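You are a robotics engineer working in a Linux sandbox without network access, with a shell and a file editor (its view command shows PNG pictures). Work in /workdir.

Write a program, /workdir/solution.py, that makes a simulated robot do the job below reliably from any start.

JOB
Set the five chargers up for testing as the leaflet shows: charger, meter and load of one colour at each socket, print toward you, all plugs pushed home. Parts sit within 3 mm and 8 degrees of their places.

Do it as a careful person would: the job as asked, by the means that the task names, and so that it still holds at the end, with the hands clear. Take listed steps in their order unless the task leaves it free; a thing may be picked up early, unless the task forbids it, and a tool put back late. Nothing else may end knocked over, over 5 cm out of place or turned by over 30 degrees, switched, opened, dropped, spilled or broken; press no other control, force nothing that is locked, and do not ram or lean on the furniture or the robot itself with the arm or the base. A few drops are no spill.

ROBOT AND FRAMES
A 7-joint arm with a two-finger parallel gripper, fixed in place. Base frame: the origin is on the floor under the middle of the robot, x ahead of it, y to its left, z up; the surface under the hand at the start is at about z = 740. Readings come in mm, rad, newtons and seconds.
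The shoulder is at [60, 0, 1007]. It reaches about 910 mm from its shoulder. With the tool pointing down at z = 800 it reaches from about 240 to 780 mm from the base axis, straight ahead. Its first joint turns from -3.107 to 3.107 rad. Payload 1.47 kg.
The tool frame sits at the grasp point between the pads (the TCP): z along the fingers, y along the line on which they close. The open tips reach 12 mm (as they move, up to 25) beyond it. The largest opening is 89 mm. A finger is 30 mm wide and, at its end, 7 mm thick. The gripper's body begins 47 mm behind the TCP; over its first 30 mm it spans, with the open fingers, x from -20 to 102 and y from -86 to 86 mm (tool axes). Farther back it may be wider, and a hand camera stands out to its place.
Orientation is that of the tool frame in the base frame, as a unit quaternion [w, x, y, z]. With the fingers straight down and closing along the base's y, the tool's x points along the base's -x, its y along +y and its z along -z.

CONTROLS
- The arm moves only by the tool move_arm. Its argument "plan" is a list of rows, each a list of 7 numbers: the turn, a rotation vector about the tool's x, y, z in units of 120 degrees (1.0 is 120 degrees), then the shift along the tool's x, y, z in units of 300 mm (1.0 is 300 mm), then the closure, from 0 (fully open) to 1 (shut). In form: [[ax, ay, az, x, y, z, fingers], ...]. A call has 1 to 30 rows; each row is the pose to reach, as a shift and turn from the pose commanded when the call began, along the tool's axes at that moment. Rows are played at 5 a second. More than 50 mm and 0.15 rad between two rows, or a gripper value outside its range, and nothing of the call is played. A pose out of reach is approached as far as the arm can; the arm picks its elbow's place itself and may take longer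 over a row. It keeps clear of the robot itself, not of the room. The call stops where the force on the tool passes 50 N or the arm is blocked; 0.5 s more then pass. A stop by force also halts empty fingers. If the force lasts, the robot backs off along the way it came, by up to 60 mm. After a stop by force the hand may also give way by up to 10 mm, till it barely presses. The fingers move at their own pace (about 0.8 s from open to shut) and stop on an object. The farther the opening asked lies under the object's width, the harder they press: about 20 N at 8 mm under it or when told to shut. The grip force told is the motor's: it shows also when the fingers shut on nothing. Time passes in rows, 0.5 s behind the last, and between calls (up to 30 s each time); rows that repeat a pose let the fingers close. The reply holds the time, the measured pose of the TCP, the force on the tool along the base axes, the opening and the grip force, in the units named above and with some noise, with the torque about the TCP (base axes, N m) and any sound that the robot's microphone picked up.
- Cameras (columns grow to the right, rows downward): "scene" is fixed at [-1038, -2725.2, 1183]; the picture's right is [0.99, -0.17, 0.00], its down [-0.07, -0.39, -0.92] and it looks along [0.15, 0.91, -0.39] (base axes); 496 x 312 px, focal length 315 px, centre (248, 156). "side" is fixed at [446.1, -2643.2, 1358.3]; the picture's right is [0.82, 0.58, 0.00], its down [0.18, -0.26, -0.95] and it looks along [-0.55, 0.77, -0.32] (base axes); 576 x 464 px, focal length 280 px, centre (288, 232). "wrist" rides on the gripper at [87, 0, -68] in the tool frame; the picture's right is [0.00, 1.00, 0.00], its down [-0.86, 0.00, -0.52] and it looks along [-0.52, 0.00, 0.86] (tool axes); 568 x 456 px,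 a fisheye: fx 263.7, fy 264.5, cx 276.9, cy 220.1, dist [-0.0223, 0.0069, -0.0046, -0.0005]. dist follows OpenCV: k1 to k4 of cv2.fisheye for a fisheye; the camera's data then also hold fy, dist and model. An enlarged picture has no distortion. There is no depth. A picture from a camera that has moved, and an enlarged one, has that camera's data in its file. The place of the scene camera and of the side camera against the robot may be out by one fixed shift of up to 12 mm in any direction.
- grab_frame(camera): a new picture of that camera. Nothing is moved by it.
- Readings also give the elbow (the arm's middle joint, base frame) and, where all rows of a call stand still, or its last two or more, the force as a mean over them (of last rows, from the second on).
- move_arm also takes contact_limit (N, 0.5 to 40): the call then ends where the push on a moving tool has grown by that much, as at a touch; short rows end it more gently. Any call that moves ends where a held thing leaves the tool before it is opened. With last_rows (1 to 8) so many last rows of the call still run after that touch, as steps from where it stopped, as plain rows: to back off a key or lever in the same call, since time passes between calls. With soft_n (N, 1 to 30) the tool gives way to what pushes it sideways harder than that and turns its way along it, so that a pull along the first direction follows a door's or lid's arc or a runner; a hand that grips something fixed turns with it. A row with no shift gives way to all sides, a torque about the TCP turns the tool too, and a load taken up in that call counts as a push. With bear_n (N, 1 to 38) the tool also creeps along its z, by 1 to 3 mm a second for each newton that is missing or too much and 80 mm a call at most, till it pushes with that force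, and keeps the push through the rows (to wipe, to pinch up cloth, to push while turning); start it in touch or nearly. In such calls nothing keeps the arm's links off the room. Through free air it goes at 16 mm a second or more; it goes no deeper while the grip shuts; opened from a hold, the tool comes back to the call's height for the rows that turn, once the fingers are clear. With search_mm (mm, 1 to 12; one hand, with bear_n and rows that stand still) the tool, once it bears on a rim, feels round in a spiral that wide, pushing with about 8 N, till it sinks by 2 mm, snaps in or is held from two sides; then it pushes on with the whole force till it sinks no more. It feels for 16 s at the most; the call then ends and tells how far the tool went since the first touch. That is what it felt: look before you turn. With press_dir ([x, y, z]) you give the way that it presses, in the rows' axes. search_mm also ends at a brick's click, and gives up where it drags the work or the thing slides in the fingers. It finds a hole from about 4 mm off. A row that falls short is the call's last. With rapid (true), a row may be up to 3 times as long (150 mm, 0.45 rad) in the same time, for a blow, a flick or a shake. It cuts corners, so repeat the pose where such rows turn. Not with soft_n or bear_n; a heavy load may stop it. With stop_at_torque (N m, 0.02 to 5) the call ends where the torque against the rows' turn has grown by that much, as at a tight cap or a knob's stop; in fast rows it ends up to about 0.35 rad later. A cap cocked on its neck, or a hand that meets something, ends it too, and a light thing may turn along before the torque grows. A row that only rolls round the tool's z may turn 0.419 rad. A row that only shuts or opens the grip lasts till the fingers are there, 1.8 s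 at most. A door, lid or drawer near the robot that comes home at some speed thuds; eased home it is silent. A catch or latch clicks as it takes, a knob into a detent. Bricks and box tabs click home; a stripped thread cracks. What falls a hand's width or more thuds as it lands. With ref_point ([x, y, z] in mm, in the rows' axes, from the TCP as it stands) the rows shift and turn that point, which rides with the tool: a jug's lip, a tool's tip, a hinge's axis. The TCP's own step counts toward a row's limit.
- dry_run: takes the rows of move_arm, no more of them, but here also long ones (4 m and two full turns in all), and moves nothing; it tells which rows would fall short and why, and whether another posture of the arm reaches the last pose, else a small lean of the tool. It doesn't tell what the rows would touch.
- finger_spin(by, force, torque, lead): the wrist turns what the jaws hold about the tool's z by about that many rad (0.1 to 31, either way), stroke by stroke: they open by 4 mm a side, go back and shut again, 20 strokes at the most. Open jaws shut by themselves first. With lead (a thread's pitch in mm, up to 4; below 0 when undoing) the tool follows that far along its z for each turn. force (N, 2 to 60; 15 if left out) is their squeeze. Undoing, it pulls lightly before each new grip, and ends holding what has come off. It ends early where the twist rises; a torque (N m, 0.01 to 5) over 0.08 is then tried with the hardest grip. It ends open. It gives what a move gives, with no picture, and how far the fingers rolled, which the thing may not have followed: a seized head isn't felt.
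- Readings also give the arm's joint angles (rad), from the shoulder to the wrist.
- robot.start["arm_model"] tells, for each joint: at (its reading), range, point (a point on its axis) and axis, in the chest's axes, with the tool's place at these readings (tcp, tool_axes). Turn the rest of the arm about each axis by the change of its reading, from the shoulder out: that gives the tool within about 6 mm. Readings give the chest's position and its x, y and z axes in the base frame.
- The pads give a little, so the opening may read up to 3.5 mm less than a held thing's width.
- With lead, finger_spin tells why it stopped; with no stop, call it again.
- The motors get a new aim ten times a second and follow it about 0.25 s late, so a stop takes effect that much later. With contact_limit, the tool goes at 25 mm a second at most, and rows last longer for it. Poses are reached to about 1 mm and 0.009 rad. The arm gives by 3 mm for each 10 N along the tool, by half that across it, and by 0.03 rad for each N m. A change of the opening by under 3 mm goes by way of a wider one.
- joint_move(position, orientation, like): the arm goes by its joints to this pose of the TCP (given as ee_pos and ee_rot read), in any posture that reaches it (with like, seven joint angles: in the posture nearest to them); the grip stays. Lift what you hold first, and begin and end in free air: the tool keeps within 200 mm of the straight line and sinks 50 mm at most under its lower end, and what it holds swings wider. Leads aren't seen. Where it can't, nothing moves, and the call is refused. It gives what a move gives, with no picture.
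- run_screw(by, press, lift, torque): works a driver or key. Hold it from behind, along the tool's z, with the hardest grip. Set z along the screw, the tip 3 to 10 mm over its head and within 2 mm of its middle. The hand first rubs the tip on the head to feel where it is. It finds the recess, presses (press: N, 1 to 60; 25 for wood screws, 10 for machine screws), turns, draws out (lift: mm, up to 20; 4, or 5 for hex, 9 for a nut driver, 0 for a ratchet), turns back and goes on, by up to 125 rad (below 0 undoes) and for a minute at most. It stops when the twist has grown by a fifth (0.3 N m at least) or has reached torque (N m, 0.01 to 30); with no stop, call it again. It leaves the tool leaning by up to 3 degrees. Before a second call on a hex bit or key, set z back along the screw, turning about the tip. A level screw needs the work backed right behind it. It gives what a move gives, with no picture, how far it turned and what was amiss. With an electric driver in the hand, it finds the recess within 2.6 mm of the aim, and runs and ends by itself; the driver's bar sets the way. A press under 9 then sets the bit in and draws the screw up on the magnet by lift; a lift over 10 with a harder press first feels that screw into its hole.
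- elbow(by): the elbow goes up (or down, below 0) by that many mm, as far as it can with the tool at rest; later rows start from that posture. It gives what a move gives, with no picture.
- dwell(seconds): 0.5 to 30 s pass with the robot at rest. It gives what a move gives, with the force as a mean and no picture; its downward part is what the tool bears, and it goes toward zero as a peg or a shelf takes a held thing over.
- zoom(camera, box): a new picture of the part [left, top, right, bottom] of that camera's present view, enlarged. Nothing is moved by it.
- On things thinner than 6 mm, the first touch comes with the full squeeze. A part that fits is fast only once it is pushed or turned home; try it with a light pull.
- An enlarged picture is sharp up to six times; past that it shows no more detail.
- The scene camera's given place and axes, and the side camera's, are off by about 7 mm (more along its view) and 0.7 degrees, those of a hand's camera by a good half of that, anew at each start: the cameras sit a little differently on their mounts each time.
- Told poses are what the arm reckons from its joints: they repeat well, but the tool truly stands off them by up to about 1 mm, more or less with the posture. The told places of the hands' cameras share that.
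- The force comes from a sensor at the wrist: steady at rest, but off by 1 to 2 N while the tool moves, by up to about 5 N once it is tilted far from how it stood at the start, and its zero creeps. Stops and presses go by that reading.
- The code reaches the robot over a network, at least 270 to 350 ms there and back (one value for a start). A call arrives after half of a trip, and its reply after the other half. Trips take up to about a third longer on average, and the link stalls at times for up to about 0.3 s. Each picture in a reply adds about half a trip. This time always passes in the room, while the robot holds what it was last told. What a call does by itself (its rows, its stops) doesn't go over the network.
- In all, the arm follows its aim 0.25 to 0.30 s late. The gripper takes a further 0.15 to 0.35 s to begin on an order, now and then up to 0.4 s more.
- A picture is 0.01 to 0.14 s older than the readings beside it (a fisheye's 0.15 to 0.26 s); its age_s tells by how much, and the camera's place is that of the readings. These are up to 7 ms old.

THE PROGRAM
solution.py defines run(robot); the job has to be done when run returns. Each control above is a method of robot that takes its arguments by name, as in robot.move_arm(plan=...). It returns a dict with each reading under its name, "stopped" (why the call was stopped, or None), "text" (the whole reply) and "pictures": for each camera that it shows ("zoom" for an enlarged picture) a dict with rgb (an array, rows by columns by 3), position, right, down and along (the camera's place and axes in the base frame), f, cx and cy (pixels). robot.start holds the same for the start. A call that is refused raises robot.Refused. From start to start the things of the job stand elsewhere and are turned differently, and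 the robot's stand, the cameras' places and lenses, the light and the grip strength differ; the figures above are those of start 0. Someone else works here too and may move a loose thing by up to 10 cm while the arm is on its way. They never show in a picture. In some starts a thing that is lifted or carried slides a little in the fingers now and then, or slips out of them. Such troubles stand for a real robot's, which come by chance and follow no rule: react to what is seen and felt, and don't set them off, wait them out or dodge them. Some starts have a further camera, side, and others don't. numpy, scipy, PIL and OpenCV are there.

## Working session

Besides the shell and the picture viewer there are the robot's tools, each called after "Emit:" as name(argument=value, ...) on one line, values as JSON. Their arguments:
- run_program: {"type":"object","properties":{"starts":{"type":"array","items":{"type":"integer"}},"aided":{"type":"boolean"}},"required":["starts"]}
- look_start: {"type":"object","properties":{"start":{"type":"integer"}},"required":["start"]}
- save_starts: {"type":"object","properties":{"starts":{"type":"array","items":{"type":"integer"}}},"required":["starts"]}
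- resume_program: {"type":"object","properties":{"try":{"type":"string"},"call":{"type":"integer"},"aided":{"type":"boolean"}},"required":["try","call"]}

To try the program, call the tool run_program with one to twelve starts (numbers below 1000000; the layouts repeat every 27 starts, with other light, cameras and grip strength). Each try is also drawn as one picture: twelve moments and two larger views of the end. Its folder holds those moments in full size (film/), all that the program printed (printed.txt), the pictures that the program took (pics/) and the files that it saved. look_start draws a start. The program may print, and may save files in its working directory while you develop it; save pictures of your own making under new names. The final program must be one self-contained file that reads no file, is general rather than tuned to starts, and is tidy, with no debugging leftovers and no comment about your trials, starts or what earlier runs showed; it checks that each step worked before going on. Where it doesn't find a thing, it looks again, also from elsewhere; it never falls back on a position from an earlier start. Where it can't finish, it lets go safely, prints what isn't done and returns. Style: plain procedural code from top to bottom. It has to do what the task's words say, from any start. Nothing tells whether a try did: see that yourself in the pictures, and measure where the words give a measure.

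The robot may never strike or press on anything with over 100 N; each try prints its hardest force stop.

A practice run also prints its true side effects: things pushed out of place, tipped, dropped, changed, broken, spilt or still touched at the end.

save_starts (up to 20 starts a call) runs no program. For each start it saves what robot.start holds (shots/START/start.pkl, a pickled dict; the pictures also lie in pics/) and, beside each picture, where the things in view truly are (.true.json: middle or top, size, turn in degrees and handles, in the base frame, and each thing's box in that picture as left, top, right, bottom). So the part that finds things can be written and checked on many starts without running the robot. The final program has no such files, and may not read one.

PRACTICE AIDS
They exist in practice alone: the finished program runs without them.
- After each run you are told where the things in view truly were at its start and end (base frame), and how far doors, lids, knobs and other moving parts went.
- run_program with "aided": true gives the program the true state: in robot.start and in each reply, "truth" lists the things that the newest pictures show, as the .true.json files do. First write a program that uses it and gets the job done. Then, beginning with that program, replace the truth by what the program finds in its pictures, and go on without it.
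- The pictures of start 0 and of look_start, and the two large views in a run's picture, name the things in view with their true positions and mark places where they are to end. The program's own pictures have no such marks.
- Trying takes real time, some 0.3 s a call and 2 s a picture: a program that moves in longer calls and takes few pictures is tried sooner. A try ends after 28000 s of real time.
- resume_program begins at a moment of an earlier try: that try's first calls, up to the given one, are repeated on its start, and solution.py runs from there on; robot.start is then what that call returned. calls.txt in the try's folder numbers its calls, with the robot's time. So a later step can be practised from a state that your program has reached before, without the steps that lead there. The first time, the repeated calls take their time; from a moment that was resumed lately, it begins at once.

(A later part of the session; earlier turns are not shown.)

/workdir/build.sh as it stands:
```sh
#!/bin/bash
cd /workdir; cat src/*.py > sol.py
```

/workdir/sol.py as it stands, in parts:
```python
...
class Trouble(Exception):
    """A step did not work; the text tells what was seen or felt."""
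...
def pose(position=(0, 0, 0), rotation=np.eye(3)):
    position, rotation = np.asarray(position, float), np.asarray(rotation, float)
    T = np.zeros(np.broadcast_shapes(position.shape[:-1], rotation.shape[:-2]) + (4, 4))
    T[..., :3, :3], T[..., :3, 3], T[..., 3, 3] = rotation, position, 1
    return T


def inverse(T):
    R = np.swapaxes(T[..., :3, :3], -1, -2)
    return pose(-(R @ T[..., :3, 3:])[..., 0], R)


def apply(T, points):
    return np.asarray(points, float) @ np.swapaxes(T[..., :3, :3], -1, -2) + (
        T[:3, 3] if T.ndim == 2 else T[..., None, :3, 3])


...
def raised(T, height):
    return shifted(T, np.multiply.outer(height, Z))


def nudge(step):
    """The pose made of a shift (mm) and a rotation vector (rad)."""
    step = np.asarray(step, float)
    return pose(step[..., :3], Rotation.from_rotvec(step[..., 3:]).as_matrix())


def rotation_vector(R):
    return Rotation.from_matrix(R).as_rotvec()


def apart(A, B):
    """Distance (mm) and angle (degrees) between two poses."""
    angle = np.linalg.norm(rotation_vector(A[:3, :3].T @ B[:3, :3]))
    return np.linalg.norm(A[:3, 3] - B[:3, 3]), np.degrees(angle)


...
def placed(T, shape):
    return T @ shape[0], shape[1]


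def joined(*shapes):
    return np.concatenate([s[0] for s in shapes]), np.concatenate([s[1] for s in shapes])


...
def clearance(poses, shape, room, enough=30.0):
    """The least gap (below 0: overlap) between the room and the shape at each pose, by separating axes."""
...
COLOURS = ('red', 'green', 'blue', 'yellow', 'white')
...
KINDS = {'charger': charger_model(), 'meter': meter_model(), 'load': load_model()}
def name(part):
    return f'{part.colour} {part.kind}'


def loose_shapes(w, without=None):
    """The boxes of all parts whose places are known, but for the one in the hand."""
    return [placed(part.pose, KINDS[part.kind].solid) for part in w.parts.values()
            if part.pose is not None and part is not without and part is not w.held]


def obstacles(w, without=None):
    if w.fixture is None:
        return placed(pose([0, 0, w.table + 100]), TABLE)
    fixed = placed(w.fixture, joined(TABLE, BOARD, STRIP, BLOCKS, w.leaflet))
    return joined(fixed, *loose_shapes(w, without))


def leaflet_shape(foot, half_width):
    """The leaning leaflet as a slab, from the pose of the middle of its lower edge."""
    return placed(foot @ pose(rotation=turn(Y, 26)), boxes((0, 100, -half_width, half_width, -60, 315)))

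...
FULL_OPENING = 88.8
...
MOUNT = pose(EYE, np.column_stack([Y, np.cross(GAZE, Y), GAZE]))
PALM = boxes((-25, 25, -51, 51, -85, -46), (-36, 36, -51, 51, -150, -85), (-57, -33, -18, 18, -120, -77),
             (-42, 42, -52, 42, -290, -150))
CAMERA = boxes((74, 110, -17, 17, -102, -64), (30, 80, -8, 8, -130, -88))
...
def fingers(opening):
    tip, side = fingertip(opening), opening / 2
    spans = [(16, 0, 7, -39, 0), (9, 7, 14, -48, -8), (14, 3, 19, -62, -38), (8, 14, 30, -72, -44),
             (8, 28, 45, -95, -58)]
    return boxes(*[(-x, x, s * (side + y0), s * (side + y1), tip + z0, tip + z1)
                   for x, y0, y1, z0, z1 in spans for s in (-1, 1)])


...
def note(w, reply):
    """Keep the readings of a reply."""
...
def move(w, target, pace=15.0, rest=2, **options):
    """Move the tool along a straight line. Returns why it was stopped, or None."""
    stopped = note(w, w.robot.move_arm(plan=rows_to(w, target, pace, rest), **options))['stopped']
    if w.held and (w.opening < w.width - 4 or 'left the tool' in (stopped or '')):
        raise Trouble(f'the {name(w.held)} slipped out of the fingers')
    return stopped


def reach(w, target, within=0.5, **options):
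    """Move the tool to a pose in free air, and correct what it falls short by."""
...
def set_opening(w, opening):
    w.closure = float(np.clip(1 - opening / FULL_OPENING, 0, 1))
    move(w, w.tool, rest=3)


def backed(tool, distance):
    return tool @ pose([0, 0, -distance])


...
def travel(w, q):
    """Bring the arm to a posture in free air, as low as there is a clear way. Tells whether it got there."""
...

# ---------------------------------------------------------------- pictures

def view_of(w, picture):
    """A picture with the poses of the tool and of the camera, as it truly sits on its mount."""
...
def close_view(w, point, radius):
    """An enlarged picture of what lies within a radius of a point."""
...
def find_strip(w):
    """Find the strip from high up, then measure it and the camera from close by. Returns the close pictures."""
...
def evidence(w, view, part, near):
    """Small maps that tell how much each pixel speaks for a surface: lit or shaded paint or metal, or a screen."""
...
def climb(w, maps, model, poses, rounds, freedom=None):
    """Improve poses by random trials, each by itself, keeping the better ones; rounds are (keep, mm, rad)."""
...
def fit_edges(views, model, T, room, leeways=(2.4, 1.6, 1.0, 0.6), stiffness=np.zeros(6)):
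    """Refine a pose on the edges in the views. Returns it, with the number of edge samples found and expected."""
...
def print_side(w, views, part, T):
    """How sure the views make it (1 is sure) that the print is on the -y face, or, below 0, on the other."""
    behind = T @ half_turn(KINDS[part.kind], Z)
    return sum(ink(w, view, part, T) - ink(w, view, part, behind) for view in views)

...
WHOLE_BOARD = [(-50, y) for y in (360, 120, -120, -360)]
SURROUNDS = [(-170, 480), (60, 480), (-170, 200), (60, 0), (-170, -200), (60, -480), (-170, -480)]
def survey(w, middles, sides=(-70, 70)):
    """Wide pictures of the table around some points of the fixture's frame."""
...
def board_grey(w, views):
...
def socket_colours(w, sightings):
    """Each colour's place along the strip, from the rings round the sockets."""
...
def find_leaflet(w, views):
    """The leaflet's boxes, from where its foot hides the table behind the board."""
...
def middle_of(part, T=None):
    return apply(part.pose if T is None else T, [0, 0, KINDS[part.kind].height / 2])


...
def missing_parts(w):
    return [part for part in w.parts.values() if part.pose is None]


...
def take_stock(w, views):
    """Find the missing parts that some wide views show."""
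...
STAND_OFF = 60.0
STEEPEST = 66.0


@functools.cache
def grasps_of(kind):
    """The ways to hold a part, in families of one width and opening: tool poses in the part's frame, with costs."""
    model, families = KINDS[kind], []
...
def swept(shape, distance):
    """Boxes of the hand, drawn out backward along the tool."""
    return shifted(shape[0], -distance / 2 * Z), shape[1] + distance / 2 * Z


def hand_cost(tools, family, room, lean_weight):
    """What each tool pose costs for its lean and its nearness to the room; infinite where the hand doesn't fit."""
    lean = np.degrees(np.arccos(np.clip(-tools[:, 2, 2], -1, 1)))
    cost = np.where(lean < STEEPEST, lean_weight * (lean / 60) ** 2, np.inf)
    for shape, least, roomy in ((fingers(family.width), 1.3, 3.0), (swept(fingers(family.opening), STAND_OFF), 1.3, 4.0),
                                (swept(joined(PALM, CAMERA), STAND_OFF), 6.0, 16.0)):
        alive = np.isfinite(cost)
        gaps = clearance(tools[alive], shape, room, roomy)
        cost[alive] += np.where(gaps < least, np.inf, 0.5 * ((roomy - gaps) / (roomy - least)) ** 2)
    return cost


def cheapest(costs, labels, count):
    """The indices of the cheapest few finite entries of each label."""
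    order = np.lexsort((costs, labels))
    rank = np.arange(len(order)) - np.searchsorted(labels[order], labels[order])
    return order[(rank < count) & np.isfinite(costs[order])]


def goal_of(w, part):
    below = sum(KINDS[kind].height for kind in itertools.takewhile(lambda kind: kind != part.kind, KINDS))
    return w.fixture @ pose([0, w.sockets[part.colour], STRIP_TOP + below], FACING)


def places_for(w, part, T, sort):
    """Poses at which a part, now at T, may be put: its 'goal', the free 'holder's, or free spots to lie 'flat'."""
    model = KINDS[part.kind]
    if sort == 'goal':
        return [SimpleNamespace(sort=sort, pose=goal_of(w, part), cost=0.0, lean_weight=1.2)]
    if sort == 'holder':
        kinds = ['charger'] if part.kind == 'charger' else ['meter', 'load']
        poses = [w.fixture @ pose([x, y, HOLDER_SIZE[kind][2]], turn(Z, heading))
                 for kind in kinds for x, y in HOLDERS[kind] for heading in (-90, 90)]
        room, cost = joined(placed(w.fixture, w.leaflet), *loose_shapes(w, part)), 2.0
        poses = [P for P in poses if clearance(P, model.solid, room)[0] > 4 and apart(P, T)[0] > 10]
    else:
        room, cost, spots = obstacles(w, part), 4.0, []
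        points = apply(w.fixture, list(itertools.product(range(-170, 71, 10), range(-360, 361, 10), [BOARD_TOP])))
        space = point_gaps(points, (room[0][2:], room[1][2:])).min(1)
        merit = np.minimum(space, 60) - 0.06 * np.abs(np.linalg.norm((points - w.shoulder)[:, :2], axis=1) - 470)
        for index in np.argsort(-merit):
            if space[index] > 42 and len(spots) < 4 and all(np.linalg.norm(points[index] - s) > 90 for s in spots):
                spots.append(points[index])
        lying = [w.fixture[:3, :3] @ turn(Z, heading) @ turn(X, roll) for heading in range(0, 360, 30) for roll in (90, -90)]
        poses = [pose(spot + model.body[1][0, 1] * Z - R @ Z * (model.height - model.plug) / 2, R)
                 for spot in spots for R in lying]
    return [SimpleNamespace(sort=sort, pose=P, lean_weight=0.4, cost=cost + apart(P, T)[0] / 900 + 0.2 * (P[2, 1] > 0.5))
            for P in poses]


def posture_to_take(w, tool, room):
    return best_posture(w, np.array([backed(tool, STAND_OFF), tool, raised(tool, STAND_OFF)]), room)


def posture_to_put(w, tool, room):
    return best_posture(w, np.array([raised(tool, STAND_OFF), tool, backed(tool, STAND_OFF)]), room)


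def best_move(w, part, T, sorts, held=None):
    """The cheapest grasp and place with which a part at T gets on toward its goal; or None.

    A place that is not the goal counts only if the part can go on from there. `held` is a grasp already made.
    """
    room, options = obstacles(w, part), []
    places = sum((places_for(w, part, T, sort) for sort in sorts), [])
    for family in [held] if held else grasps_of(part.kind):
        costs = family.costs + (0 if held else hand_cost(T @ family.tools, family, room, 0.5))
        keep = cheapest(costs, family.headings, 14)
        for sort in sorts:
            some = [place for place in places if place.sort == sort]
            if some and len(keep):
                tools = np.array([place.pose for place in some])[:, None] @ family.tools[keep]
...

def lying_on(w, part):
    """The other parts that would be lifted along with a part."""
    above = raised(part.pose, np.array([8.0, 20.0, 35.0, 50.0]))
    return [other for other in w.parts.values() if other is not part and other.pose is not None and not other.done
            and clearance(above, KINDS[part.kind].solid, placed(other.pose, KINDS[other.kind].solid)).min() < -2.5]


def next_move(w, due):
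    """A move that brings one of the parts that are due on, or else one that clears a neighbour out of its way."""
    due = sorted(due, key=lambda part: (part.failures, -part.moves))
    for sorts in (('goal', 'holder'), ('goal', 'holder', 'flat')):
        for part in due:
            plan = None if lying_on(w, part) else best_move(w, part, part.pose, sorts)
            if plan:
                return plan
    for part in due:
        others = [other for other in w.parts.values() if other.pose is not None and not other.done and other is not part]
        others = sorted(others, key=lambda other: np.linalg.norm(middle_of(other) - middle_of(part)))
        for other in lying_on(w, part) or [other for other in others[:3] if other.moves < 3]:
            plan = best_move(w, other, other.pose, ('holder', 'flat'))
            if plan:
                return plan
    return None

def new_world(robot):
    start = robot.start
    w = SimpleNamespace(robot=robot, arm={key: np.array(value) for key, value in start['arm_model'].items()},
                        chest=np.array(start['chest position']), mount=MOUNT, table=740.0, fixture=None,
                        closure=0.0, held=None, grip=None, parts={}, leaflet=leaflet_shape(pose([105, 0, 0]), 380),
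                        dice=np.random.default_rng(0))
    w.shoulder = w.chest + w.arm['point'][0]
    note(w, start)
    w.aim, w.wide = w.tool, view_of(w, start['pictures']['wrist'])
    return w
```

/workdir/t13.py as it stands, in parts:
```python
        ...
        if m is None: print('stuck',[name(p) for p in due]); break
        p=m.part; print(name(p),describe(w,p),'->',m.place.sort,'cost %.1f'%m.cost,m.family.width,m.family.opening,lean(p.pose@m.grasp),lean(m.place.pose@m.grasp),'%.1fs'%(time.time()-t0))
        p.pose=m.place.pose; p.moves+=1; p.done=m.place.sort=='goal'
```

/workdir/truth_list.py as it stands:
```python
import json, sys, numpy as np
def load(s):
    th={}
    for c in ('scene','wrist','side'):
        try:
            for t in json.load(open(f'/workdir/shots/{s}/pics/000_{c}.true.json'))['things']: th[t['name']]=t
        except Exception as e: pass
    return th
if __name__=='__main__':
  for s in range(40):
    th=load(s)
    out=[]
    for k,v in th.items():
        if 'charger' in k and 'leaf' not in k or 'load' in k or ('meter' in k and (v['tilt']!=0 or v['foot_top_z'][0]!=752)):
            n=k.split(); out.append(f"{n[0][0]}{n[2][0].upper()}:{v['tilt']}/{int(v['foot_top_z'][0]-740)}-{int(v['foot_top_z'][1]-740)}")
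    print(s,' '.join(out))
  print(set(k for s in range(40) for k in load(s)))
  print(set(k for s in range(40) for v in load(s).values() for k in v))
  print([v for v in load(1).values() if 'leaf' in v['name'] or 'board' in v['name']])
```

```bash
cd /workdir && python - <<'E'
p='src/g_plan.py'; s=open(p).read()
a=s.index("def hand_cost"); b=s.index("def cheapest")
s=s[:a]+'''def with_hand_cost(cost, tools, family, room, lean_weight, ceiling):
    """Costs raised by each tool pose's lean and nearness to the room; infinite over the ceiling or without room."""
    lean = np.degrees(np.arccos(np.clip(-tools[:, 2, 2], -1, 1)))
    cost = cost + np.where(lean < STEEPEST, lean_weight * (lean / 60) ** 2, np.inf)
    for shape, least, roomy in ((fingers(family.width), 1.3, 3.0), (swept(fingers(family.opening), STAND_OFF), 1.3, 4.0),
                                (swept(joined(PALM, CAMERA), STAND_OFF), 6.0, 16.0)):
        alive = cost < ceiling
        gaps = clearance(tools[alive], shape, room, roomy)
        cost[alive] += np.where(gaps < least, np.inf, 0.5 * ((roomy - gaps) / (roomy - least)) ** 2)
    return np.where(cost < ceiling, cost, np.inf)


'''+s[b:]
a=s.index("def best_move"); b=s.index("def lying_on")
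s=s[:a]+'''def best_move(w, part, T, sorts, ceiling, held=None):
    """The cheapest grasp and place with which a part at T gets on toward its goal; or None.

    Where the goal is among the sorts, another place counts only if the part can go on from there.
    `held` is a family of just the grasp that has been made.
    """
    room, options, ceiling = obstacles(w, part), [], ceiling + 0.3 * part.failures
    places = {sort: places_for(w, part, T, sort) for sort in sorts if PLACES[sort].cost < ceiling}
    for family in [held] if held else grasps_of(part.kind):
        costs = family.costs + part.failures * 0.4 * w.dice.random(72)[family.headings]
        costs = costs if held else with_hand_cost(costs, T @ family.tools, family, room, 0.5, ceiling)
        keep = cheapest(costs, family.headings, 14)
        for sort, poses in places.items():
            if len(poses) and len(keep):
                effort = PLACES[sort].cost + (sort != 'goal') * np.linalg.norm(poses[:, :3, 3] - T[:3, 3], axis=1) / 900
                effort += 0.2 * (poses[:, 2, 1] > 0.5)
                total = with_hand_cost((effort[:, None] + costs[keep]).ravel(),
                                       (poses[:, None] @ family.tools[keep]).reshape(-1, 4, 4),
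                                       family, room, PLACES[sort].lean_weight, ceiling).reshape(len(poses), -1)
                options += [(row[i], family, keep[i], sort, n) for n, row in enumerate(total)
                            for i in cheapest(row, family.headings[keep], 1)]
    out_of_reach, dead_ends = set(), set()
    for cost, family, index, sort, n in sorted(options, key=lambda option: option[0]):
        grasp, place, key = family.tools[index], places[sort][n], (id(family), family.headings[index])
        if key in out_of_reach or (sort, n) in dead_ends or len(dead_ends) > 30:
            continue
        if not held and posture_to_take(w, T @ grasp, room) is None:
            out_of_reach.add(key)
        elif posture_to_put(w, place @ grasp, room) is not None:
            onward = PLACES[sort].onward if 'goal' in sorts else ()
            if not onward or any(best_move(w, part, place, onward, top) for top in sorted({0.8, ceiling - 1})):
                return SimpleNamespace(part=part, cost=cost, family=family, grasp=grasp, sort=sort, place=place,
                                       sorts=sorts)
            dead_ends.add((sort, n))
    return None


'''+s[b:]
a=s.index("def next_move")
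s=s[:a]+'''def next_move(w, due):
    """A move that brings one of the parts that are due on, or else one that clears a neighbour out of its way."""
    due = sorted(due, key=lambda part: (part.failures, -part.moves))
    for ceiling, part in itertools.product(CEILINGS, due):
        plan = None if lying_on(w, part) else best_move(w, part, part.pose, tuple(PLACES), ceiling)
        if plan:
            return plan
    for part in due:
        others = [other for other in w.parts.values() if other.pose is not None and not other.done and other is not part]
        others = sorted(others, key=lambda other: np.linalg.norm(middle_of(other) - middle_of(part)))
        for other in lying_on(w, part) or [other for other in others[:3] if other.moves < 3]:
            plan = best_move(w, other, other.pose, ('holder', 'flat'), CEILINGS[-1])
            if plan:
                return plan
    return None
'''
s=s.replace("        return [SimpleNamespace(sort=sort, pose=goal_of(w, part), cost=0.0, lean_weight=1.2)]\n","        return goal_of(w, part)[None]\n")
s=s.replace('''        room, cost = joined(placed(w.fixture, w.leaflet), *loose_shapes(w, part)), 2.0
        poses = [P for P in poses if clearance(P, model.solid, room)[0] > 4 and apart(P, T)[0] > 10]
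    else:
        room, cost, spots = obstacles(w, part), 4.0, []
''','''        room = joined(placed(w.fixture, w.leaflet), *loose_shapes(w, part))
        poses = [P for P in poses if clearance(P, model.solid, room)[0] > 4 and (w.held or apart(P, T)[0] > 10)]
    else:
        room, spots = obstacles(w, part), []
''')
a=s.index("    return [SimpleNamespace(sort=sort, pose=P"); b=s.index("def posture_to_take")
s=s[:a]+"    return np.array(poses)\n\n\n"+s[b:]
s=s.replace("STEEPEST = 66.0\n","""STEEPEST = 66.0
CEILINGS = (0.8, 3.9, 6.0, 15.0)
PLACES = {'goal': SimpleNamespace(cost=0.0, lean_weight=1.6, onward=()),
          'holder': SimpleNamespace(cost=1.5, lean_weight=0.6, onward=('goal',)),
          'flat': SimpleNamespace(cost=4.0, lean_weight=0.4, onward=('goal', 'holder'))}
""")
open(p,'w').write(s)
E
cat > src/h_act.py <<'E'

# ---------------------------------------------------------------- handling the parts

def second_look(w, part):
    """From just before the grasp, make sure that a part is still where it was seen, and refine its pose."""
    note(w, w.robot.dwell(seconds=0.5))
    view = close_view(w, middle_of(part), 50)
    T, found, expected = fit_edges([view], KINDS[part.kind], part.pose, obstacles(w, part), stiffness=np.full(6, 3.0))
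    distance, angle = apart(T, part.pose)
    log('  second look', round(found / max(expected, 1), 2), expected, round(distance, 1), round(angle, 1))
    if found < 0.45 * max(expected, 30) or distance > 4 or angle > 6:
        lose(w, part)
        raise Trouble(f'the {name(part)} is not where it was')
    part.pose = T


def lose(w, part):
    part.last_seen, part.pose = middle_of(part, w.tool @ w.grip if part is w.held else part.pose), None


def take(w, plan):
    """Grasp a part as planned and lift it."""
    part, family = plan.part, plan.family
    set_opening(w, family.opening)
    if not travel(w, posture_to_take(w, part.pose @ plan.grasp, obstacles(w, part))):
        raise Trouble(f'no clear way to the {name(part)}')
    second_look(w, part)
    tool = part.pose @ plan.grasp
    try:
        reach(w, backed(tool, 45), 0.8)
        w.retreat = w.tool
        reach(w, tool, 0.8, contact_limit=5.0)
        set_opening(w, 0)
        if abs(w.opening - family.width) > 2.5:
            raise Trouble(f'the grip on the {name(part)} is {w.opening:.1f} mm wide, not {family.width:.0f}')
    except Trouble:
        lose(w, part)
        set_opening(w, family.opening)
        raise
    log('  gripped', round(w.opening, 1), round(w.squeeze), w.force.round(1))
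    w.held, w.grip, w.width, w.retreat = part, inverse(plan.grasp), family.width, None
    part.moves += 1
    stopped = move(w, raised(w.tool, 25), contact_limit=12.0) or move(w, raised(w.tool, STAND_OFF - 25))
    if stopped:
        raise Trouble(f'lifting the {name(part)} was stopped: {stopped}')


def check_grip(w):
    """Measure how the part sits in the fingers. Returns how far that is from what was thought (mm, degrees)."""
    part, model, room = w.held, KINDS[w.held.kind], obstacles(w)
    view = close_view(w, middle_of(part, w.tool @ w.grip), 45)
    closing = np.abs(w.grip[1, :3]).round()
    stiffness = np.r_[np.full(3, 0.2), np.where(closing, 0.2, 1000)]

    def judged(T):
        T, found, expected = fit_edges([view], model, T, room, stiffness=stiffness)
        return found / max(expected, 40), inverse(view.tool) @ T

    fit, grip = judged(view.tool @ w.grip)
    if fit < 0.7:
        freedom, middle = np.r_[1 - closing, closing], pose([0, 0, model.height / 2])
        steps = w.dice.normal(size=(200, 6)) * np.repeat([7, 0.25], 3) * freedom
        poses = climb(w, [evidence(w, view, part, middle_of(part, view.tool @ w.grip))], model,
                      view.tool @ w.grip @ middle @ nudge(steps) @ inverse(middle), [(40, 3, 0.1), (24, 1, 0.05)], freedom)
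        fit, grip = max([(fit + 0.04, grip)] + [judged(T) for T in poses], key=lambda entry: entry[0])
    step = inverse(w.grip) @ grip
    log('  in hand', round(fit, 2), step[:3, 3].round(2), np.degrees(rotation_vector(step[:3, :3])).round(1),
        'ink', round(print_side(w, [view], part, view.tool @ grip), 1))
    if fit < 0.4:
        return 0.0, 0.0
    grip[1, 3] = w.grip[1, 3]
    change, w.grip = apart(grip, w.grip), grip
    return change


def carry(w, plan):
    """Bring the held part over its place, choosing another place where the grip no longer suits. Returns the plan."""
    part = w.held
    for _ in range(4):
        room, tool = obstacles(w), plan.place @ inverse(w.grip)
        held = SimpleNamespace(width=w.width, opening=plan.family.opening, tools=inverse(w.grip)[None],
                               costs=np.zeros(1), headings=np.zeros(1, int))
        fits = (clearance(tool, fingers(w.width), room)[0] > 0.3 and clearance(tool, fingers(held.opening), room)[0] > 0
                and clearance(tool, joined(PALM, CAMERA), room)[0] > 3)
        q = posture_to_put(w, tool, room) if fits else None
        if q is None:
            plan = best_move(w, part, w.tool @ w.grip, plan.sorts, CEILINGS[-1], held)
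            if plan is None:
                break
            continue
        if not travel(w, q):
            break
        reach(w, raised(tool, KINDS[part.kind].plug + 18), 1.0)
        distance, angle = check_grip(w)
        if distance < 1.5 and angle < 2:
            return plan
        reach(w, raised(w.tool, 25), 2.0)
    raise Trouble(f'the {name(part)} could not be brought to a place')


def height_over(w, place):
    return (w.tool @ w.grip)[2, 3] - place[2, 3]


def press(w, force, **options):
    """Push the held part straight down. Tells whether it was heard to snap in."""
    down = (w.tool[:3, :3].T @ -Z).tolist()
    move(w, w.tool, rest=8, bear_n=force, press_dir=down, **options)
    log('  press', force, options, w.force.round(1), w.reply['text'][-200:].replace('\n', ' | '))
    return 'snap' in w.reply['text']


def insert(w, place, home):
    """Lower the held part's plug into a socket or a holder, and push it home if asked."""
    model = KINDS[w.held.kind]
    reach(w, raised(place @ inverse(w.grip), model.plug + 3), 0.2)
    stopped = move(w, raised(w.tool, (4.5 if home else -1) - height_over(w, place)), pace=3.0, contact_limit=7.0)
    log('  lowered', round(height_over(w, place), 1), w.force.round(1), stopped)
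    if height_over(w, place) > model.plug - 3:
        press(w, 10.0, search_mm=3.0)
        log('  searched', round(height_over(w, place), 1), (inverse(place) @ w.tool @ w.grip)[:3, 3].round(1))
    if height_over(w, place) > model.plug - 3:
        raise Trouble(f'the plug of the {name(w.held)} did not go in')
    if home:
        snapped = press(w, model.push)
        log('  home', snapped, (inverse(place) @ w.tool @ w.grip)[:3, 3].round(1))


def put(w, plan):
    """Put the held part in its place and let go."""
    part = w.held
    if plan.sort == 'flat':
        reach(w, raised(plan.place @ inverse(w.grip), 4), 0.5)
        move(w, raised(w.tool, -6), pace=2.0, contact_limit=3.0)
    else:
        insert(w, plan.place, plan.sort == 'goal')
    if w.force[2] > 4:
        move(w, raised(w.tool, (w.force[2] - 2) / 3))
    part.pose, part.done, w.held = plan.place, plan.sort == 'goal', None
    set_opening(w, plan.family.opening)
    reach(w, backed(w.tool, STAND_OFF), 3.0)
E
cat > src/z_main.py <<'E'


# ---------------------------------------------------------------- the job

def new_world(robot):
    start = robot.start
    w = SimpleNamespace(robot=robot, arm={key: np.array(value) for key, value in start['arm_model'].items()},
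                        chest=np.array(start['chest position']), mount=MOUNT, table=740.0, fixture=None,
                        closure=0.0, held=None, grip=None, width=None, retreat=None,
                        leaflet=leaflet_shape(pose([105, 0, 0]), 380), dice=np.random.default_rng(0))
    w.parts = {(kind, colour): SimpleNamespace(kind=kind, colour=colour, pose=None, last_seen=None, done=False,
                                               moves=0, failures=0) for kind in KINDS for colour in COLOURS}
    w.shoulder = w.chest + w.arm['point'][0]
    note(w, start)
    w.wide = view_of(w, start['pictures']['wrist'])
    return w


def find_missing(w):
    """Look for the parts whose places are not known: where they were last, round there, then all over."""
    if missing_parts(w):
        set_opening(w, FULL_OPENING)
    for part in missing_parts(w):
        if part.pose is None and part.last_seen is not None:
            x, y, _ = apply(inverse(w.fixture), part.last_seen)
            take_stock(w, survey(w, [(x, y)], (-100, 0, 100)))
    for middles, sides in ((WHOLE_BOARD, (-70, 70)), (WHOLE_BOARD + SURROUNDS, (-110, 0, 110))):
        if missing_parts(w):
            take_stock(w, survey(w, middles, sides))


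def recover(w):
    """After a step that failed, get the hand into free air."""
    if w.held and w.opening < w.width - 4:
        lose(w, w.held)
        w.held = None
    move(w, raised(w.tool, 30) if w.retreat is None else w.retreat)
    w.retreat = None


def get_bearings(w):
    sightings = find_strip(w)
    views = survey(w, WHOLE_BOARD)
    w.grey = board_grey(w, views)
    w.sockets, w.leaflet = socket_colours(w, sightings), find_leaflet(w, views)
    take_stock(w, views)


def install(w, kind):
    plan = None
    for _ in range(40):
        due = [part for part in w.parts.values() if part.kind == kind and not part.done and part.failures < 6]
        if not due and not w.held:
            return
        try:
            if not w.held:
                find_missing(w)
                plan = next_move(w, [part for part in due if part.pose is not None])
                if plan is None:
                    return
                log(round(w.reply['t']), name(plan.part), '->', plan.sort, 'cost %.1f' % plan.cost, plan.family.width, plan.family.opening,
                    [round(np.degrees(np.arccos(np.clip(-(T @ plan.grasp)[2, 2], -1, 1)))) for T in (plan.part.pose, plan.place)])
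                take(w, plan)
            plan = carry(w, plan)
            put(w, plan)
        except Trouble as trouble:
            print('TROUBLE', trouble)
            if plan:
                plan.part.failures += 1
            recover(w)


def run(robot):
    w = new_world(robot)
    get_bearings(w)
    for kind in KINDS:
        install(w, kind)
    print('not done:', [name(part) for part in w.parts.values() if not part.done])
E
./build.sh; sed -i 's/m.place.sort/m.sort/g; s/m.place.pose/m.place/g' t13.py; python t13.py | cut -c1-170
cat > solution.py <<'E'
import sys; sys.path.insert(0,'/workdir')
import sol,pickle,time
def run(robot):
    t0=time.time(); keep={}
    old=sol.new_world
    def nw(r):
        keep['w']=old(r); return keep['w']
    sol.new_world=nw
    lines=open('log.txt','w')
    def log(*a): print(*a,file=lines,flush=True)
    sol.log=log
    sol.print=lambda *a:(log(*a),print(*a))
    try: sol.run(robot)
    finally: print('real',round(time.time()-t0))
E
```

```text
< truncated: earlier output is in /tmp/bash_jobs.1000/595bcf74d3a4/stdout >
print', [0.0, 0.0, 1.0]) -> flat cost 4.3 36.0 50.0 10 10 5.6s
yellow charger ([-90.0, 151.0, 20.0], 'z', [-0.0, -1.0, 0.0], 'print', [0.0, 0.0, 1.0]) -> flat cost 4.3 36.0 50.0 10 10 5.4s
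yellow charger ([-90.0, 151.0, 20.0], 'z', [-0.0, -1.0, 0.0], 'print', [0.0, 0.0, 1.0]) -> flat cost 4.3 36.0 50.0 10 10 5.4s
yellow charger ([-90.0, 151.0, 20.0], 'z', [-0.0, -1.0, 0.0], 'print', [0.0, 0.0, 1.0]) -> flat cost 4.3 36.0 50.0 10 10 5.4s
yellow charger ([-90.0, 151.0, 20.0], 'z', [-0.0, -1.0, 0.0], 'print', [0.0, 0.0, 1.0]) -> flat cost 4.3 36.0 50.0 10 10 5.4s
yellow charger ([-90.0, 151.0, 20.0], 'z', [-0.0, -1.0, 0.0], 'print', [0.0, 0.0, 1.0]) -> flat cost 4.3 36.0 50.0 10 10 5.4s
yellow charger ([-90.0, 151.0, 20.0], 'z', [-0.0, -1.0, 0.0], 'print', [0.0, 0.0, 1.0]) -> flat cost 4.3 36.0 50.0 10 10 5.5s
yellow charger ([-90.0, 151.0, 20.0], 'z', [-0.0, -1.0, 0.0], 'print', [0.0, 0.0, 1.0]) -> flat cost 4.3 36.0 50.0 10 10 5.6s
yellow charger ([-90.0, 151.0, 20.0], 'z', [-0.0, -1.0, 0.0], 'print', [0.0, 0.0, 1.0]) -> flat cost 4.3 36.0 50.0 10 10 5.7s
yellow charger ([-90.0, 151.0, 20.0], 'z', [-0.0, -1.0, 0.0], 'print', [0.0, 0.0, 1.0]) -> flat cost 4.3 36.0 50.0 10 10 5.6s
yellow charger ([-90.0, 151.0, 20.0], 'z', [-0.0, -1.0, 0.0], 'print', [0.0, 0.0, 1.0]) -> flat cost 4.3 36.0 50.0 10 10 5.5s
yellow charger ([-90.0, 151.0, 20.0], 'z', [-0.0, -1.0, 0.0], 'print', [0.0, 0.0, 1.0]) -> flat cost 4.3 36.0 50.0 10 10 5.4s
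yellow charger ([-90.0, 151.0, 20.0], 'z', [-0.0, -1.0, 0.0], 'print', [0.0, 0.0, 1.0]) -> flat cost 4.3 36.0 50.0 10 10 5.5s
yellow charger ([-90.0, 151.0, 20.0], 'z', [-0.0, -1.0, 0.0], 'print', [0.0, 0.0, 1.0]) -> flat cost 4.3 36.0 50.0 10 10 5.6s
yellow charger ([-90.0, 151.0, 20.0], 'z', [-0.0, -1.0, 0.0], 'print', [0.0, 0.0, 1.0]) -> flat cost 4.3 36.0 50.0 10 10 5.4s
yellow charger ([-90.0, 151.0, 20.0], 'z', [-0.0, -1.0, 0.0], 'print', [0.0, 0.0, 1.0]) -> flat cost 4.3 36.0 50.0 10 10 5.5s
yellow charger ([-90.0, 151.0, 20.0], 'z', [-0.0, -1.0, 0.0], 'print', [0.0, 0.0, 1.0]) -> flat cost 4.3 36.0 50.0 10 10 5.6s
yellow charger ([-90.0, 151.0, 20.0], 'z', [-0.0, -1.0, 0.0], 'print', [0.0, 0.0, 1.0]) -> flat cost 4.3 36.0 50.0 10 10 5.7s
yellow charger ([-90.0, 151.0, 20.0], 'z', [-0.0, -1.0, 0.0], 'print', [0.0, 0.0, 1.0]) -> flat cost 4.3 36.0 50.0 10 10 5.5s
yellow charger ([-90.0, 151.0, 20.0], 'z', [-0.0, -1.0, 0.0], 'print', [0.0, 0.0, 1.0]) -> flat cost 4.3 36.0 50.0 10 10 5.4s
yellow charger ([-90.0, 151.0, 20.0], 'z', [-0.0, -1.0, 0.0], 'print', [0.0, 0.0, 1.0]) -> flat cost 4.3 36.0 50.0 10 10 5.6s
yellow charger ([-90.0, 151.0, 20.0], 'z', [-0.0, -1.0, 0.0], 'print', [0.0, 0.0, 1.0]) -> flat cost 4.3 36.0 50.0 10 10 5.6s
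yellow charger ([-90.0, 151.0, 20.0], 'z', [-0.0, -1.0, 0.0], 'print', [0.0, 0.0, 1.0]) -> flat cost 4.3 36.0 50.0 10 10 5.5s
yellow charger ([-90.0, 151.0, 20.0], 'z', [-0.0, -1.0, 0.0], 'print', [0.0, 0.0, 1.0]) -> flat cost 4.3 36.0 50.0 10 10 5.6s
yellow charger ([-90.0, 151.0, 20.0], 'z', [-0.0, -1.0, 0.0], 'print', [0.0, 0.0, 1.0]) -> flat cost 4.3 36.0 50.0 10 10 5.6s
yellow charger ([-90.0, 151.0, 20.0], 'z', [-0.0, -1.0, 0.0], 'print', [0.0, 0.0, 1.0]) -> flat cost 4.3 36.0 50.0 10 10 5.5s
yellow charger ([-90.0, 151.0, 20.0], 'z', [-0.0, -1.0, 0.0], 'print', [0.0, 0.0, 1.0]) -> flat cost 4.3 36.0 50.0 10 10 5.3s
yellow charger ([-90.0, 151.0, 20.0], 'z', [-0.0, -1.0, 0.0], 'print', [0.0, 0.0, 1.0]) -> flat cost 4.3 36.0 50.0 10 10 5.4s
yellow charger ([-90.0, 151.0, 20.0], 'z', [-0.0, -1.0, 0.0], 'print', [0.0, 0.0, 1.0]) -> flat cost 4.3 36.0 50.0 10 10 5.5s
yellow charger ([-90.0, 151.0, 20.0], 'z', [-0.0, -1.0, 0.0], 'print', [0.0, 0.0, 1.0]) -> flat cost 4.3 36.0 50.0 10 10 5.4s
yellow charger ([-90.0, 151.0, 20.0], 'z', [-0.0, -1.0, 0.0], 'print', [0.0, 0.0, 1.0]) -> flat cost 4.3 36.0 50.0 10 10 5.4s
yellow charger ([-90.0, 151.0, 20.0], 'z', [-0.0, -1.0, 0.0], 'print', [0.0, 0.0, 1.0]) -> flat cost 4.3 36.0 50.0 10 10 5.4s
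yellow charger ([-90.0, 151.0, 
Still running in the background as job /tmp/bash_jobs.1000/595bcf74d3a4 (pid 2868).
```

```bash
cd /workdir && kill -- -$(cat /tmp/bash_jobs.1000/595bcf74d3a4/pid); python - <<'E'
p='src/g_plan.py'; s=open(p).read()
s=s.replace("CEILINGS = (0.8, 3.9, 6.0, 15.0)","CEILINGS = (0.8, 3.6, 5.5, 8.0, 16.0)")
s=s.replace("'flat': SimpleNamespace(cost=4.0, lean_weight=0.4,","'flat': SimpleNamespace(cost=1.5, lean_weight=0.4,")
s=s.replace('''            onward = PLACES[sort].onward if 'goal' in sorts else ()
            if not onward or any(best_move(w, part, place, onward, top) for top in sorted({0.8, ceiling - 1})):
                return SimpleNamespace(part=part, cost=cost, family=family, grasp=grasp, sort=sort, place=place,
                                       sorts=sorts)
''','''            onward, left = PLACES[sort].onward, ceiling - cost
            if not onward or any(best_move(w, part, place, onward, top) for top in sorted({min(0.8, left), left})):
                return SimpleNamespace(part=part, cost=cost, family=family, grasp=grasp, sort=sort, place=place)
''')
s=s.replace("    Where the goal is among the sorts, another place counts only if the part can go on from there.\n","    A place other than the goal counts only if the part can go on from there, with the whole cost under the ceiling.\n")
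s=s.replace("room, options, ceiling = obstacles(w, part), [], ceiling + 0.3 * part.failures","room, options = obstacles(w, part), []")
s=s.replace("len(dead_ends) > 30","len(dead_ends) > 3 * ceiling")
s=s.replace('''        plan = None if lying_on(w, part) else best_move(w, part, part.pose, tuple(PLACES), ceiling)
        if plan:
            return plan
''','''        for sorts in [('goal', 'holder')] + [('flat',)] * (ceiling > 5):
            plan = None if lying_on(w, part) else best_move(w, part, part.pose, sorts, ceiling)
            if plan:
                return plan
''')
open(p,'w').write(s)
p='src/h_act.py'; s=open(p).read()
s=s.replace("plan = best_move(w, part, w.tool @ w.grip, plan.sorts, CEILINGS[-1], held)","sorts = [sort for sort in PLACES if sort != 'goal' or is_due(w, part)]\n            plan = next(filter(None, (best_move(w, part, w.tool @ w.grip, [sort], CEILINGS[-1], held)\n                                      for sort in sorts)), None)")
s=s.replace('''def carry(''','''def is_due(w, part):
    """Whether a part's turn has come: all parts of the earlier kinds are in."""
    earlier = list(KINDS)[:list(KINDS).index(part.kind)]
    return not part.done and all(other.done for other in w.parts.values() if other.kind in earlier)


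def carry(''')
open(p,'w').write(s)
E
./build.sh; sed -i 's/m.place.sort/m.sort/g; s/m.place.pose/m.place/g' t13.py; timeout 200 python t13.py | cut -c1-170 | head -30
cat > solution.py <<'E'
import sys; sys.path.insert(0,'/workdir')
import sol,pickle,time
def run(robot):
    t0=time.time(); keep={}
    old=sol.new_world
    def nw(r):
        keep['w']=old(r); return keep['w']
    sol.new_world=nw
    lines=open('log.txt','w')
    def log(*a): print(*a,file=lines,flush=True)
    sol.log=log
    sol.print=lambda *a:(log(*a),print(*a))
    try: sol.run(robot)
    finally: print('real',round(time.time()-t0))
E
```

```text
leaflet 0.56 [159.  69.   0.] 0.17
charger [(np.float64(36.0), 8858), (np.float64(24.0), 9994), (np.float64(46.0), 416)] 0.7523701190948486
meter [(np.float64(24.0), 7980), (np.float64(14.0), 9212)] 1.2810308933258057
load [(np.float64(30.0), 4176), (np.float64(14.0), 6782), (np.float64(28.0), 1836), (np.float64(13.0), 2092)] 2.2147226333618164
white charger ([35.0, 323.0, 51.0], 'z', [0.13, -0.0, 0.99], 'print', [0.91, 0.4, -0.12]) -> goal cost 0.1 36.0 50.0 4 10 1.1s
red charger ([-14.0, 209.0, 20.0], 'z', [-0.81, -0.58, 0.01], 'print', [0.0, 0.01, 1.0]) -> flat cost 2.2 36.0 50.0 10 10 13.9s
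red charger ([-80.0, 30.0, 20.0], 'z', [1.0, -0.0, 0.0], 'print', [-0.0, 0.0, 1.0]) -> goal cost 2.8 36.0 50.0 30 60 1.6s
green charger ([-90.0, 166.0, 19.0], 'z', [0.89, 0.46, 0.01], 'print', [-0.01, -0.0, 1.0]) -> flat cost 1.7 36.0 50.0 0 0 12.7s
green charger ([-85.0, 168.0, 20.0], 'z', [0.5, 0.87, 0.0], 'print', [-0.0, -0.0, 1.0]) -> holder cost 3.1 36.0 50.0 30 60 1.7s
green charger ([-65.0, 235.0, 52.0], 'z', [0.0, 0.0, 1.0], 'print', [-1.0, -0.0, -0.0]) -> goal cost 0.0 36.0 50.0 0 0 0.5s
blue charger ([-12.0, 451.0, 12.0], 'z', [0.88, 0.47, -0.0], 'print', [-0.0, 0.0, -1.0]) -> flat cost 2.3 36.0 50.0 10 10 17.7s
blue charger ([-85.0, 168.0, 20.0], 'z', [0.5, 0.87, 0.0], 'print', [0.0, 0.0, -1.0]) -> holder cost 3.1 36.0 50.0 30 60 1.4s
blue charger ([-65.0, 235.0, 52.0], 'z', [0.0, 0.0, 1.0], 'print', [1.0, -0.0, -0.0]) -> goal cost 0.0 36.0 50.0 0 0 0.4s
yellow charger ([-110.0, 351.0, 20.0], 'z', [-0.26, -0.97, 0.0], 'print', [-0.01, 0.01, 1.0]) -> flat cost 4.2 46.0 60.0 1 0 20.7s
yellow charger ([-95.0, 168.0, 20.0], 'z', [-0.5, 0.87, 0.0], 'print', [0.0, -0.0, 1.0]) -> goal cost 2.2 36.0 50.0 30 60 1.0s
red meter ([-151.0, -130.0, 46.0], 'z', [0.0, 0.0, 1.0], 'print', [-1.0, -0.0, -0.0]) -> goal cost 0.0 24.0 38.0 0 0 0.4s
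green meter ([-150.0, 130.0, 46.0], 'z', [0.0, 0.0, 1.0], 'print', [-1.0, -0.0, -0.0]) -> goal cost 0.0 24.0 38.0 0 0 0.4s
blue meter ([-150.0, -66.0, 46.0], 'z', [0.0, 0.0, 1.0], 'print', [-1.0, -0.0, -0.0]) -> goal cost 0.0 24.0 38.0 0 0 0.4s
yellow meter ([-150.0, -1.0, 46.0], 'z', [0.0, 0.0, 1.0], 'print', [-1.0, -0.0, -0.0]) -> goal cost 0.0 24.0 38.0 0 0 0.4s
white meter ([-150.0, 65.0, 46.0], 'z', [-0.0, 0.0, 1.0], 'print', [-1.0, -0.01, -0.0]) -> goal cost 0.0 24.0 38.0 0 0 0.4s
red load ([103.0, -307.0, 37.0], 'z', [-0.01, 0.0, 1.0], 'print', [0.36, -0.93, 0.0]) -> goal cost 0.1 28.0 42.0 0 0 0.3s
green load ([-48.0, -435.0, 29.0], 'z', [-0.0, 0.0, 1.0], 'print', [-0.97, 0.24, -0.0]) -> goal cost 0.1 28.0 42.0 0 0 0.3s
blue load ([-107.0, -437.0, 28.0], 'z', [-0.01, -0.0, 1.0], 'print', [-0.99, -0.13, -0.01]) -> goal cost 0.1 28.0 42.0 0 0 0.3s
yellow load ([-19.0, -252.0, 37.0], 'z', [0.0, 0.0, 1.0], 'print', [-0.19, 0.98, -0.0]) -> goal cost 0.1 28.0 42.0 0 0 0.3s
white load ([-87.0, -250.0, 25.0], 'z', [0.83, -0.36, 0.42], 'print', [0.45, 0.0, -0.89]) -> holder cost 2.7 28.0 42.0 11 60 1.6s
white load ([-65.0, -235.0, 41.0], 'z', [0.0, 0.0, 1.0], 'print', [1.0, -0.0, -0.0]) -> goal cost 0.1 28.0 42.0 0 0 0.2s
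```

Emit:
run_program(starts=[0,6])

```text
start 0: the program ran to its end; ended at 1319 s after 727 calls; force stops 0; side effects: none; picture: runs/013_start0/film.png
truly, at the start (base frame, mm): white wall charger middle [557.0, 194.0, 760.0], turned 144.0 degrees; blue wall charger middle [377.0, 399.0, 752.0], turned -22.0 degrees; red wall charger middle [392.0, 175.0, 765.0], turned -157.0 degrees; green wall charger middle [307.0, 117.0, 760.0], turned -113.0 degrees; yellow wall charger middle [278.0, 216.0, 757.0], turned 2.0 degrees; white usb meter middle [353.0, 0.0, 782.0], turned -90.0 degrees; blue usb meter middle [353.0, -130.0, 782.0], turned -90.0 degrees; red usb meter middle [353.0, -195.0, 782.0], turned -90.0 degrees; green usb meter middle [353.0, 65.0, 782.0], turned -90.0 degrees; yellow usb meter middle [353.0, -65.0, 782.0], turned -90.0 degrees; white test load middle [311.0, -344.0, 772.0], turned 0.0 degrees; blue test load middle [384.0, -402.0, 772.0], turned -155.0 degrees; red test load middle [568.0, -376.0, 772.0], turned 7.0 degrees; green test load middle [487.0, -403.0, 772.0], turned 100.0 degrees; yellow test load middle [429.0, -249.0, 772.0], turned 159.0 degrees; black test strip middle [503.0, -65.0, 769.0], turned -90.0 degrees
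truly, at the end (base frame, mm): white wall charger middle [503.0, 63.0, 803.0], turned -90.0 degrees; blue wall charger middle [503.0, -1.0, 804.0], turned -90.0 degrees; red wall charger middle [503.0, -65.0, 806.0], turned -90.0 degrees; green wall charger middle [503.0, -130.0, 804.0], turned -90.0 degrees; yellow wall charger middle [504.0, -194.0, 808.0], turned -90.0 degrees; white usb meter middle [503.0, 63.0, 856.0], turned -90.0 degrees; blue usb meter middle [503.0, 1.0, 858.0], turned -90.0 degrees; red usb meter middle [503.0, -64.0, 860.0], turned -90.0 degrees; green usb meter middle [504.0, -130.0, 856.0], turned -90.0 degrees; yellow usb meter middle [504.0, -194.0, 860.0], turned -91.0 degrees; white test load middle [503.0, 63.0, 900.0], turned -90.0 degrees; blue test load middle [503.0, 2.0, 902.0], turned -89.0 degrees; red test load middle [503.0, -64.0, 904.0], turned -90.0 degrees; green test load middle [504.0, -129.0, 900.0], turned -90.0 degrees; yellow test load middle [504.0, -194.0, 905.0], turned -89.0 degrees; black test strip middle [503.0, -65.0, 769.0], turned -90.0 degrees
truly, parts that move: mailer front wall turns from 90 (shut) to 0 (open) degrees: 0 at the start, 0 to 0 on the way, 0 at the end
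TROUBLE the red charger is not where it was
TROUBLE the red charger is not where it was
not done: []
real 1733

start 6: the program ran to its end; ended at 2327 s after 1205 calls; force stops 0; side effects: none; picture: runs/013_start6/film.png
truly, at the start (base frame, mm): white wall charger middle [198.0, 703.0, 782.0], turned 158.0 degrees; blue wall charger middle [72.0, 752.0, 752.0], turned 163.0 degrees; red wall charger middle [246.0, 598.0, 760.0], turned 171.0 degrees; green wall charger middle [218.0, 496.0, 760.0], turned -17.0 degrees; yellow wall charger middle [71.0, 630.0, 760.0], turned -150.0 degrees; white usb meter middle [250.0, 391.0, 782.0], turned -45.0 degrees; blue usb meter middle [342.0, 299.0, 782.0], turned -45.0 degrees; red usb meter middle [387.0, 253.0, 782.0], turned -45.0 degrees; green usb meter middle [204.0, 437.0, 782.0], turned -45.0 degrees; yellow usb meter middle [296.0, 345.0, 782.0], turned -45.0 degrees; white test load middle [513.0, 211.0, 763.0], turned 116.0 degrees; blue test load middle [635.0, 66.0, 764.0], turned -38.0 degrees; red test load middle [692.0, 307.0, 772.0], turned 66.0 degrees; yellow test load middle [566.0, 260.0, 772.0], turned -124.0 degrees; black test strip middle [402.0, 451.0, 769.0], turned -45.0 degrees; grey test board middle [363.0, 412.0, 754.0], turned -45.0 degrees
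truly, at the end (base frame, mm): white wall charger middle [194.0, 749.0, 760.0], turned -151.0 degrees; blue wall charger middle [357.0, 497.0, 804.0], turned -45.0 degrees; red wall charger middle [402.0, 452.0, 804.0], turned -45.0 degrees; green wall charger middle [447.0, 407.0, 804.0], turned -45.0 degrees; yellow wall charger middle [493.0, 361.0, 804.0], turned -45.0 degrees; white usb meter middle [209.0, 478.0, 755.0], turned -87.0 degrees; blue usb meter middle [357.0, 497.0, 856.0], turned -45.0 degrees; red usb meter middle [401.0, 454.0, 858.0], turned -44.0 degrees; green usb meter middle [442.0, 419.0, 861.0], turned -41.0 degrees; yellow usb meter middle [611.0, 271.0, 773.0], turned 135.0 degrees; white test load middle [225.0, 589.0, 763.0], turned -5.0 degrees; blue test load middle [358.0, 497.0, 902.0], turned -45.0 degrees; red test load middle [399.0, 458.0, 902.0], turned -44.0 degrees; green test load middle [432.0, 439.0, 900.0], turned -37.0 degrees; yellow test load middle [572.0, 291.0, 766.0], turned 135.0 degrees; black test strip middle [402.0, 452.0, 769.0], turned -45.0 degrees
TROUBLE the green charger is not where it was
TROUBLE the yellow charger slipped out of the fingers
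TROUBLE the yellow charger slipped out of the fingers
TROUBLE the arm fell short by 1 mm and 0 degrees
TROUBLE the arm fell short by 1 mm and 1 degrees
TROUBLE the plug of the blue load did not go in
not done: ['white charger']
real 2777
```

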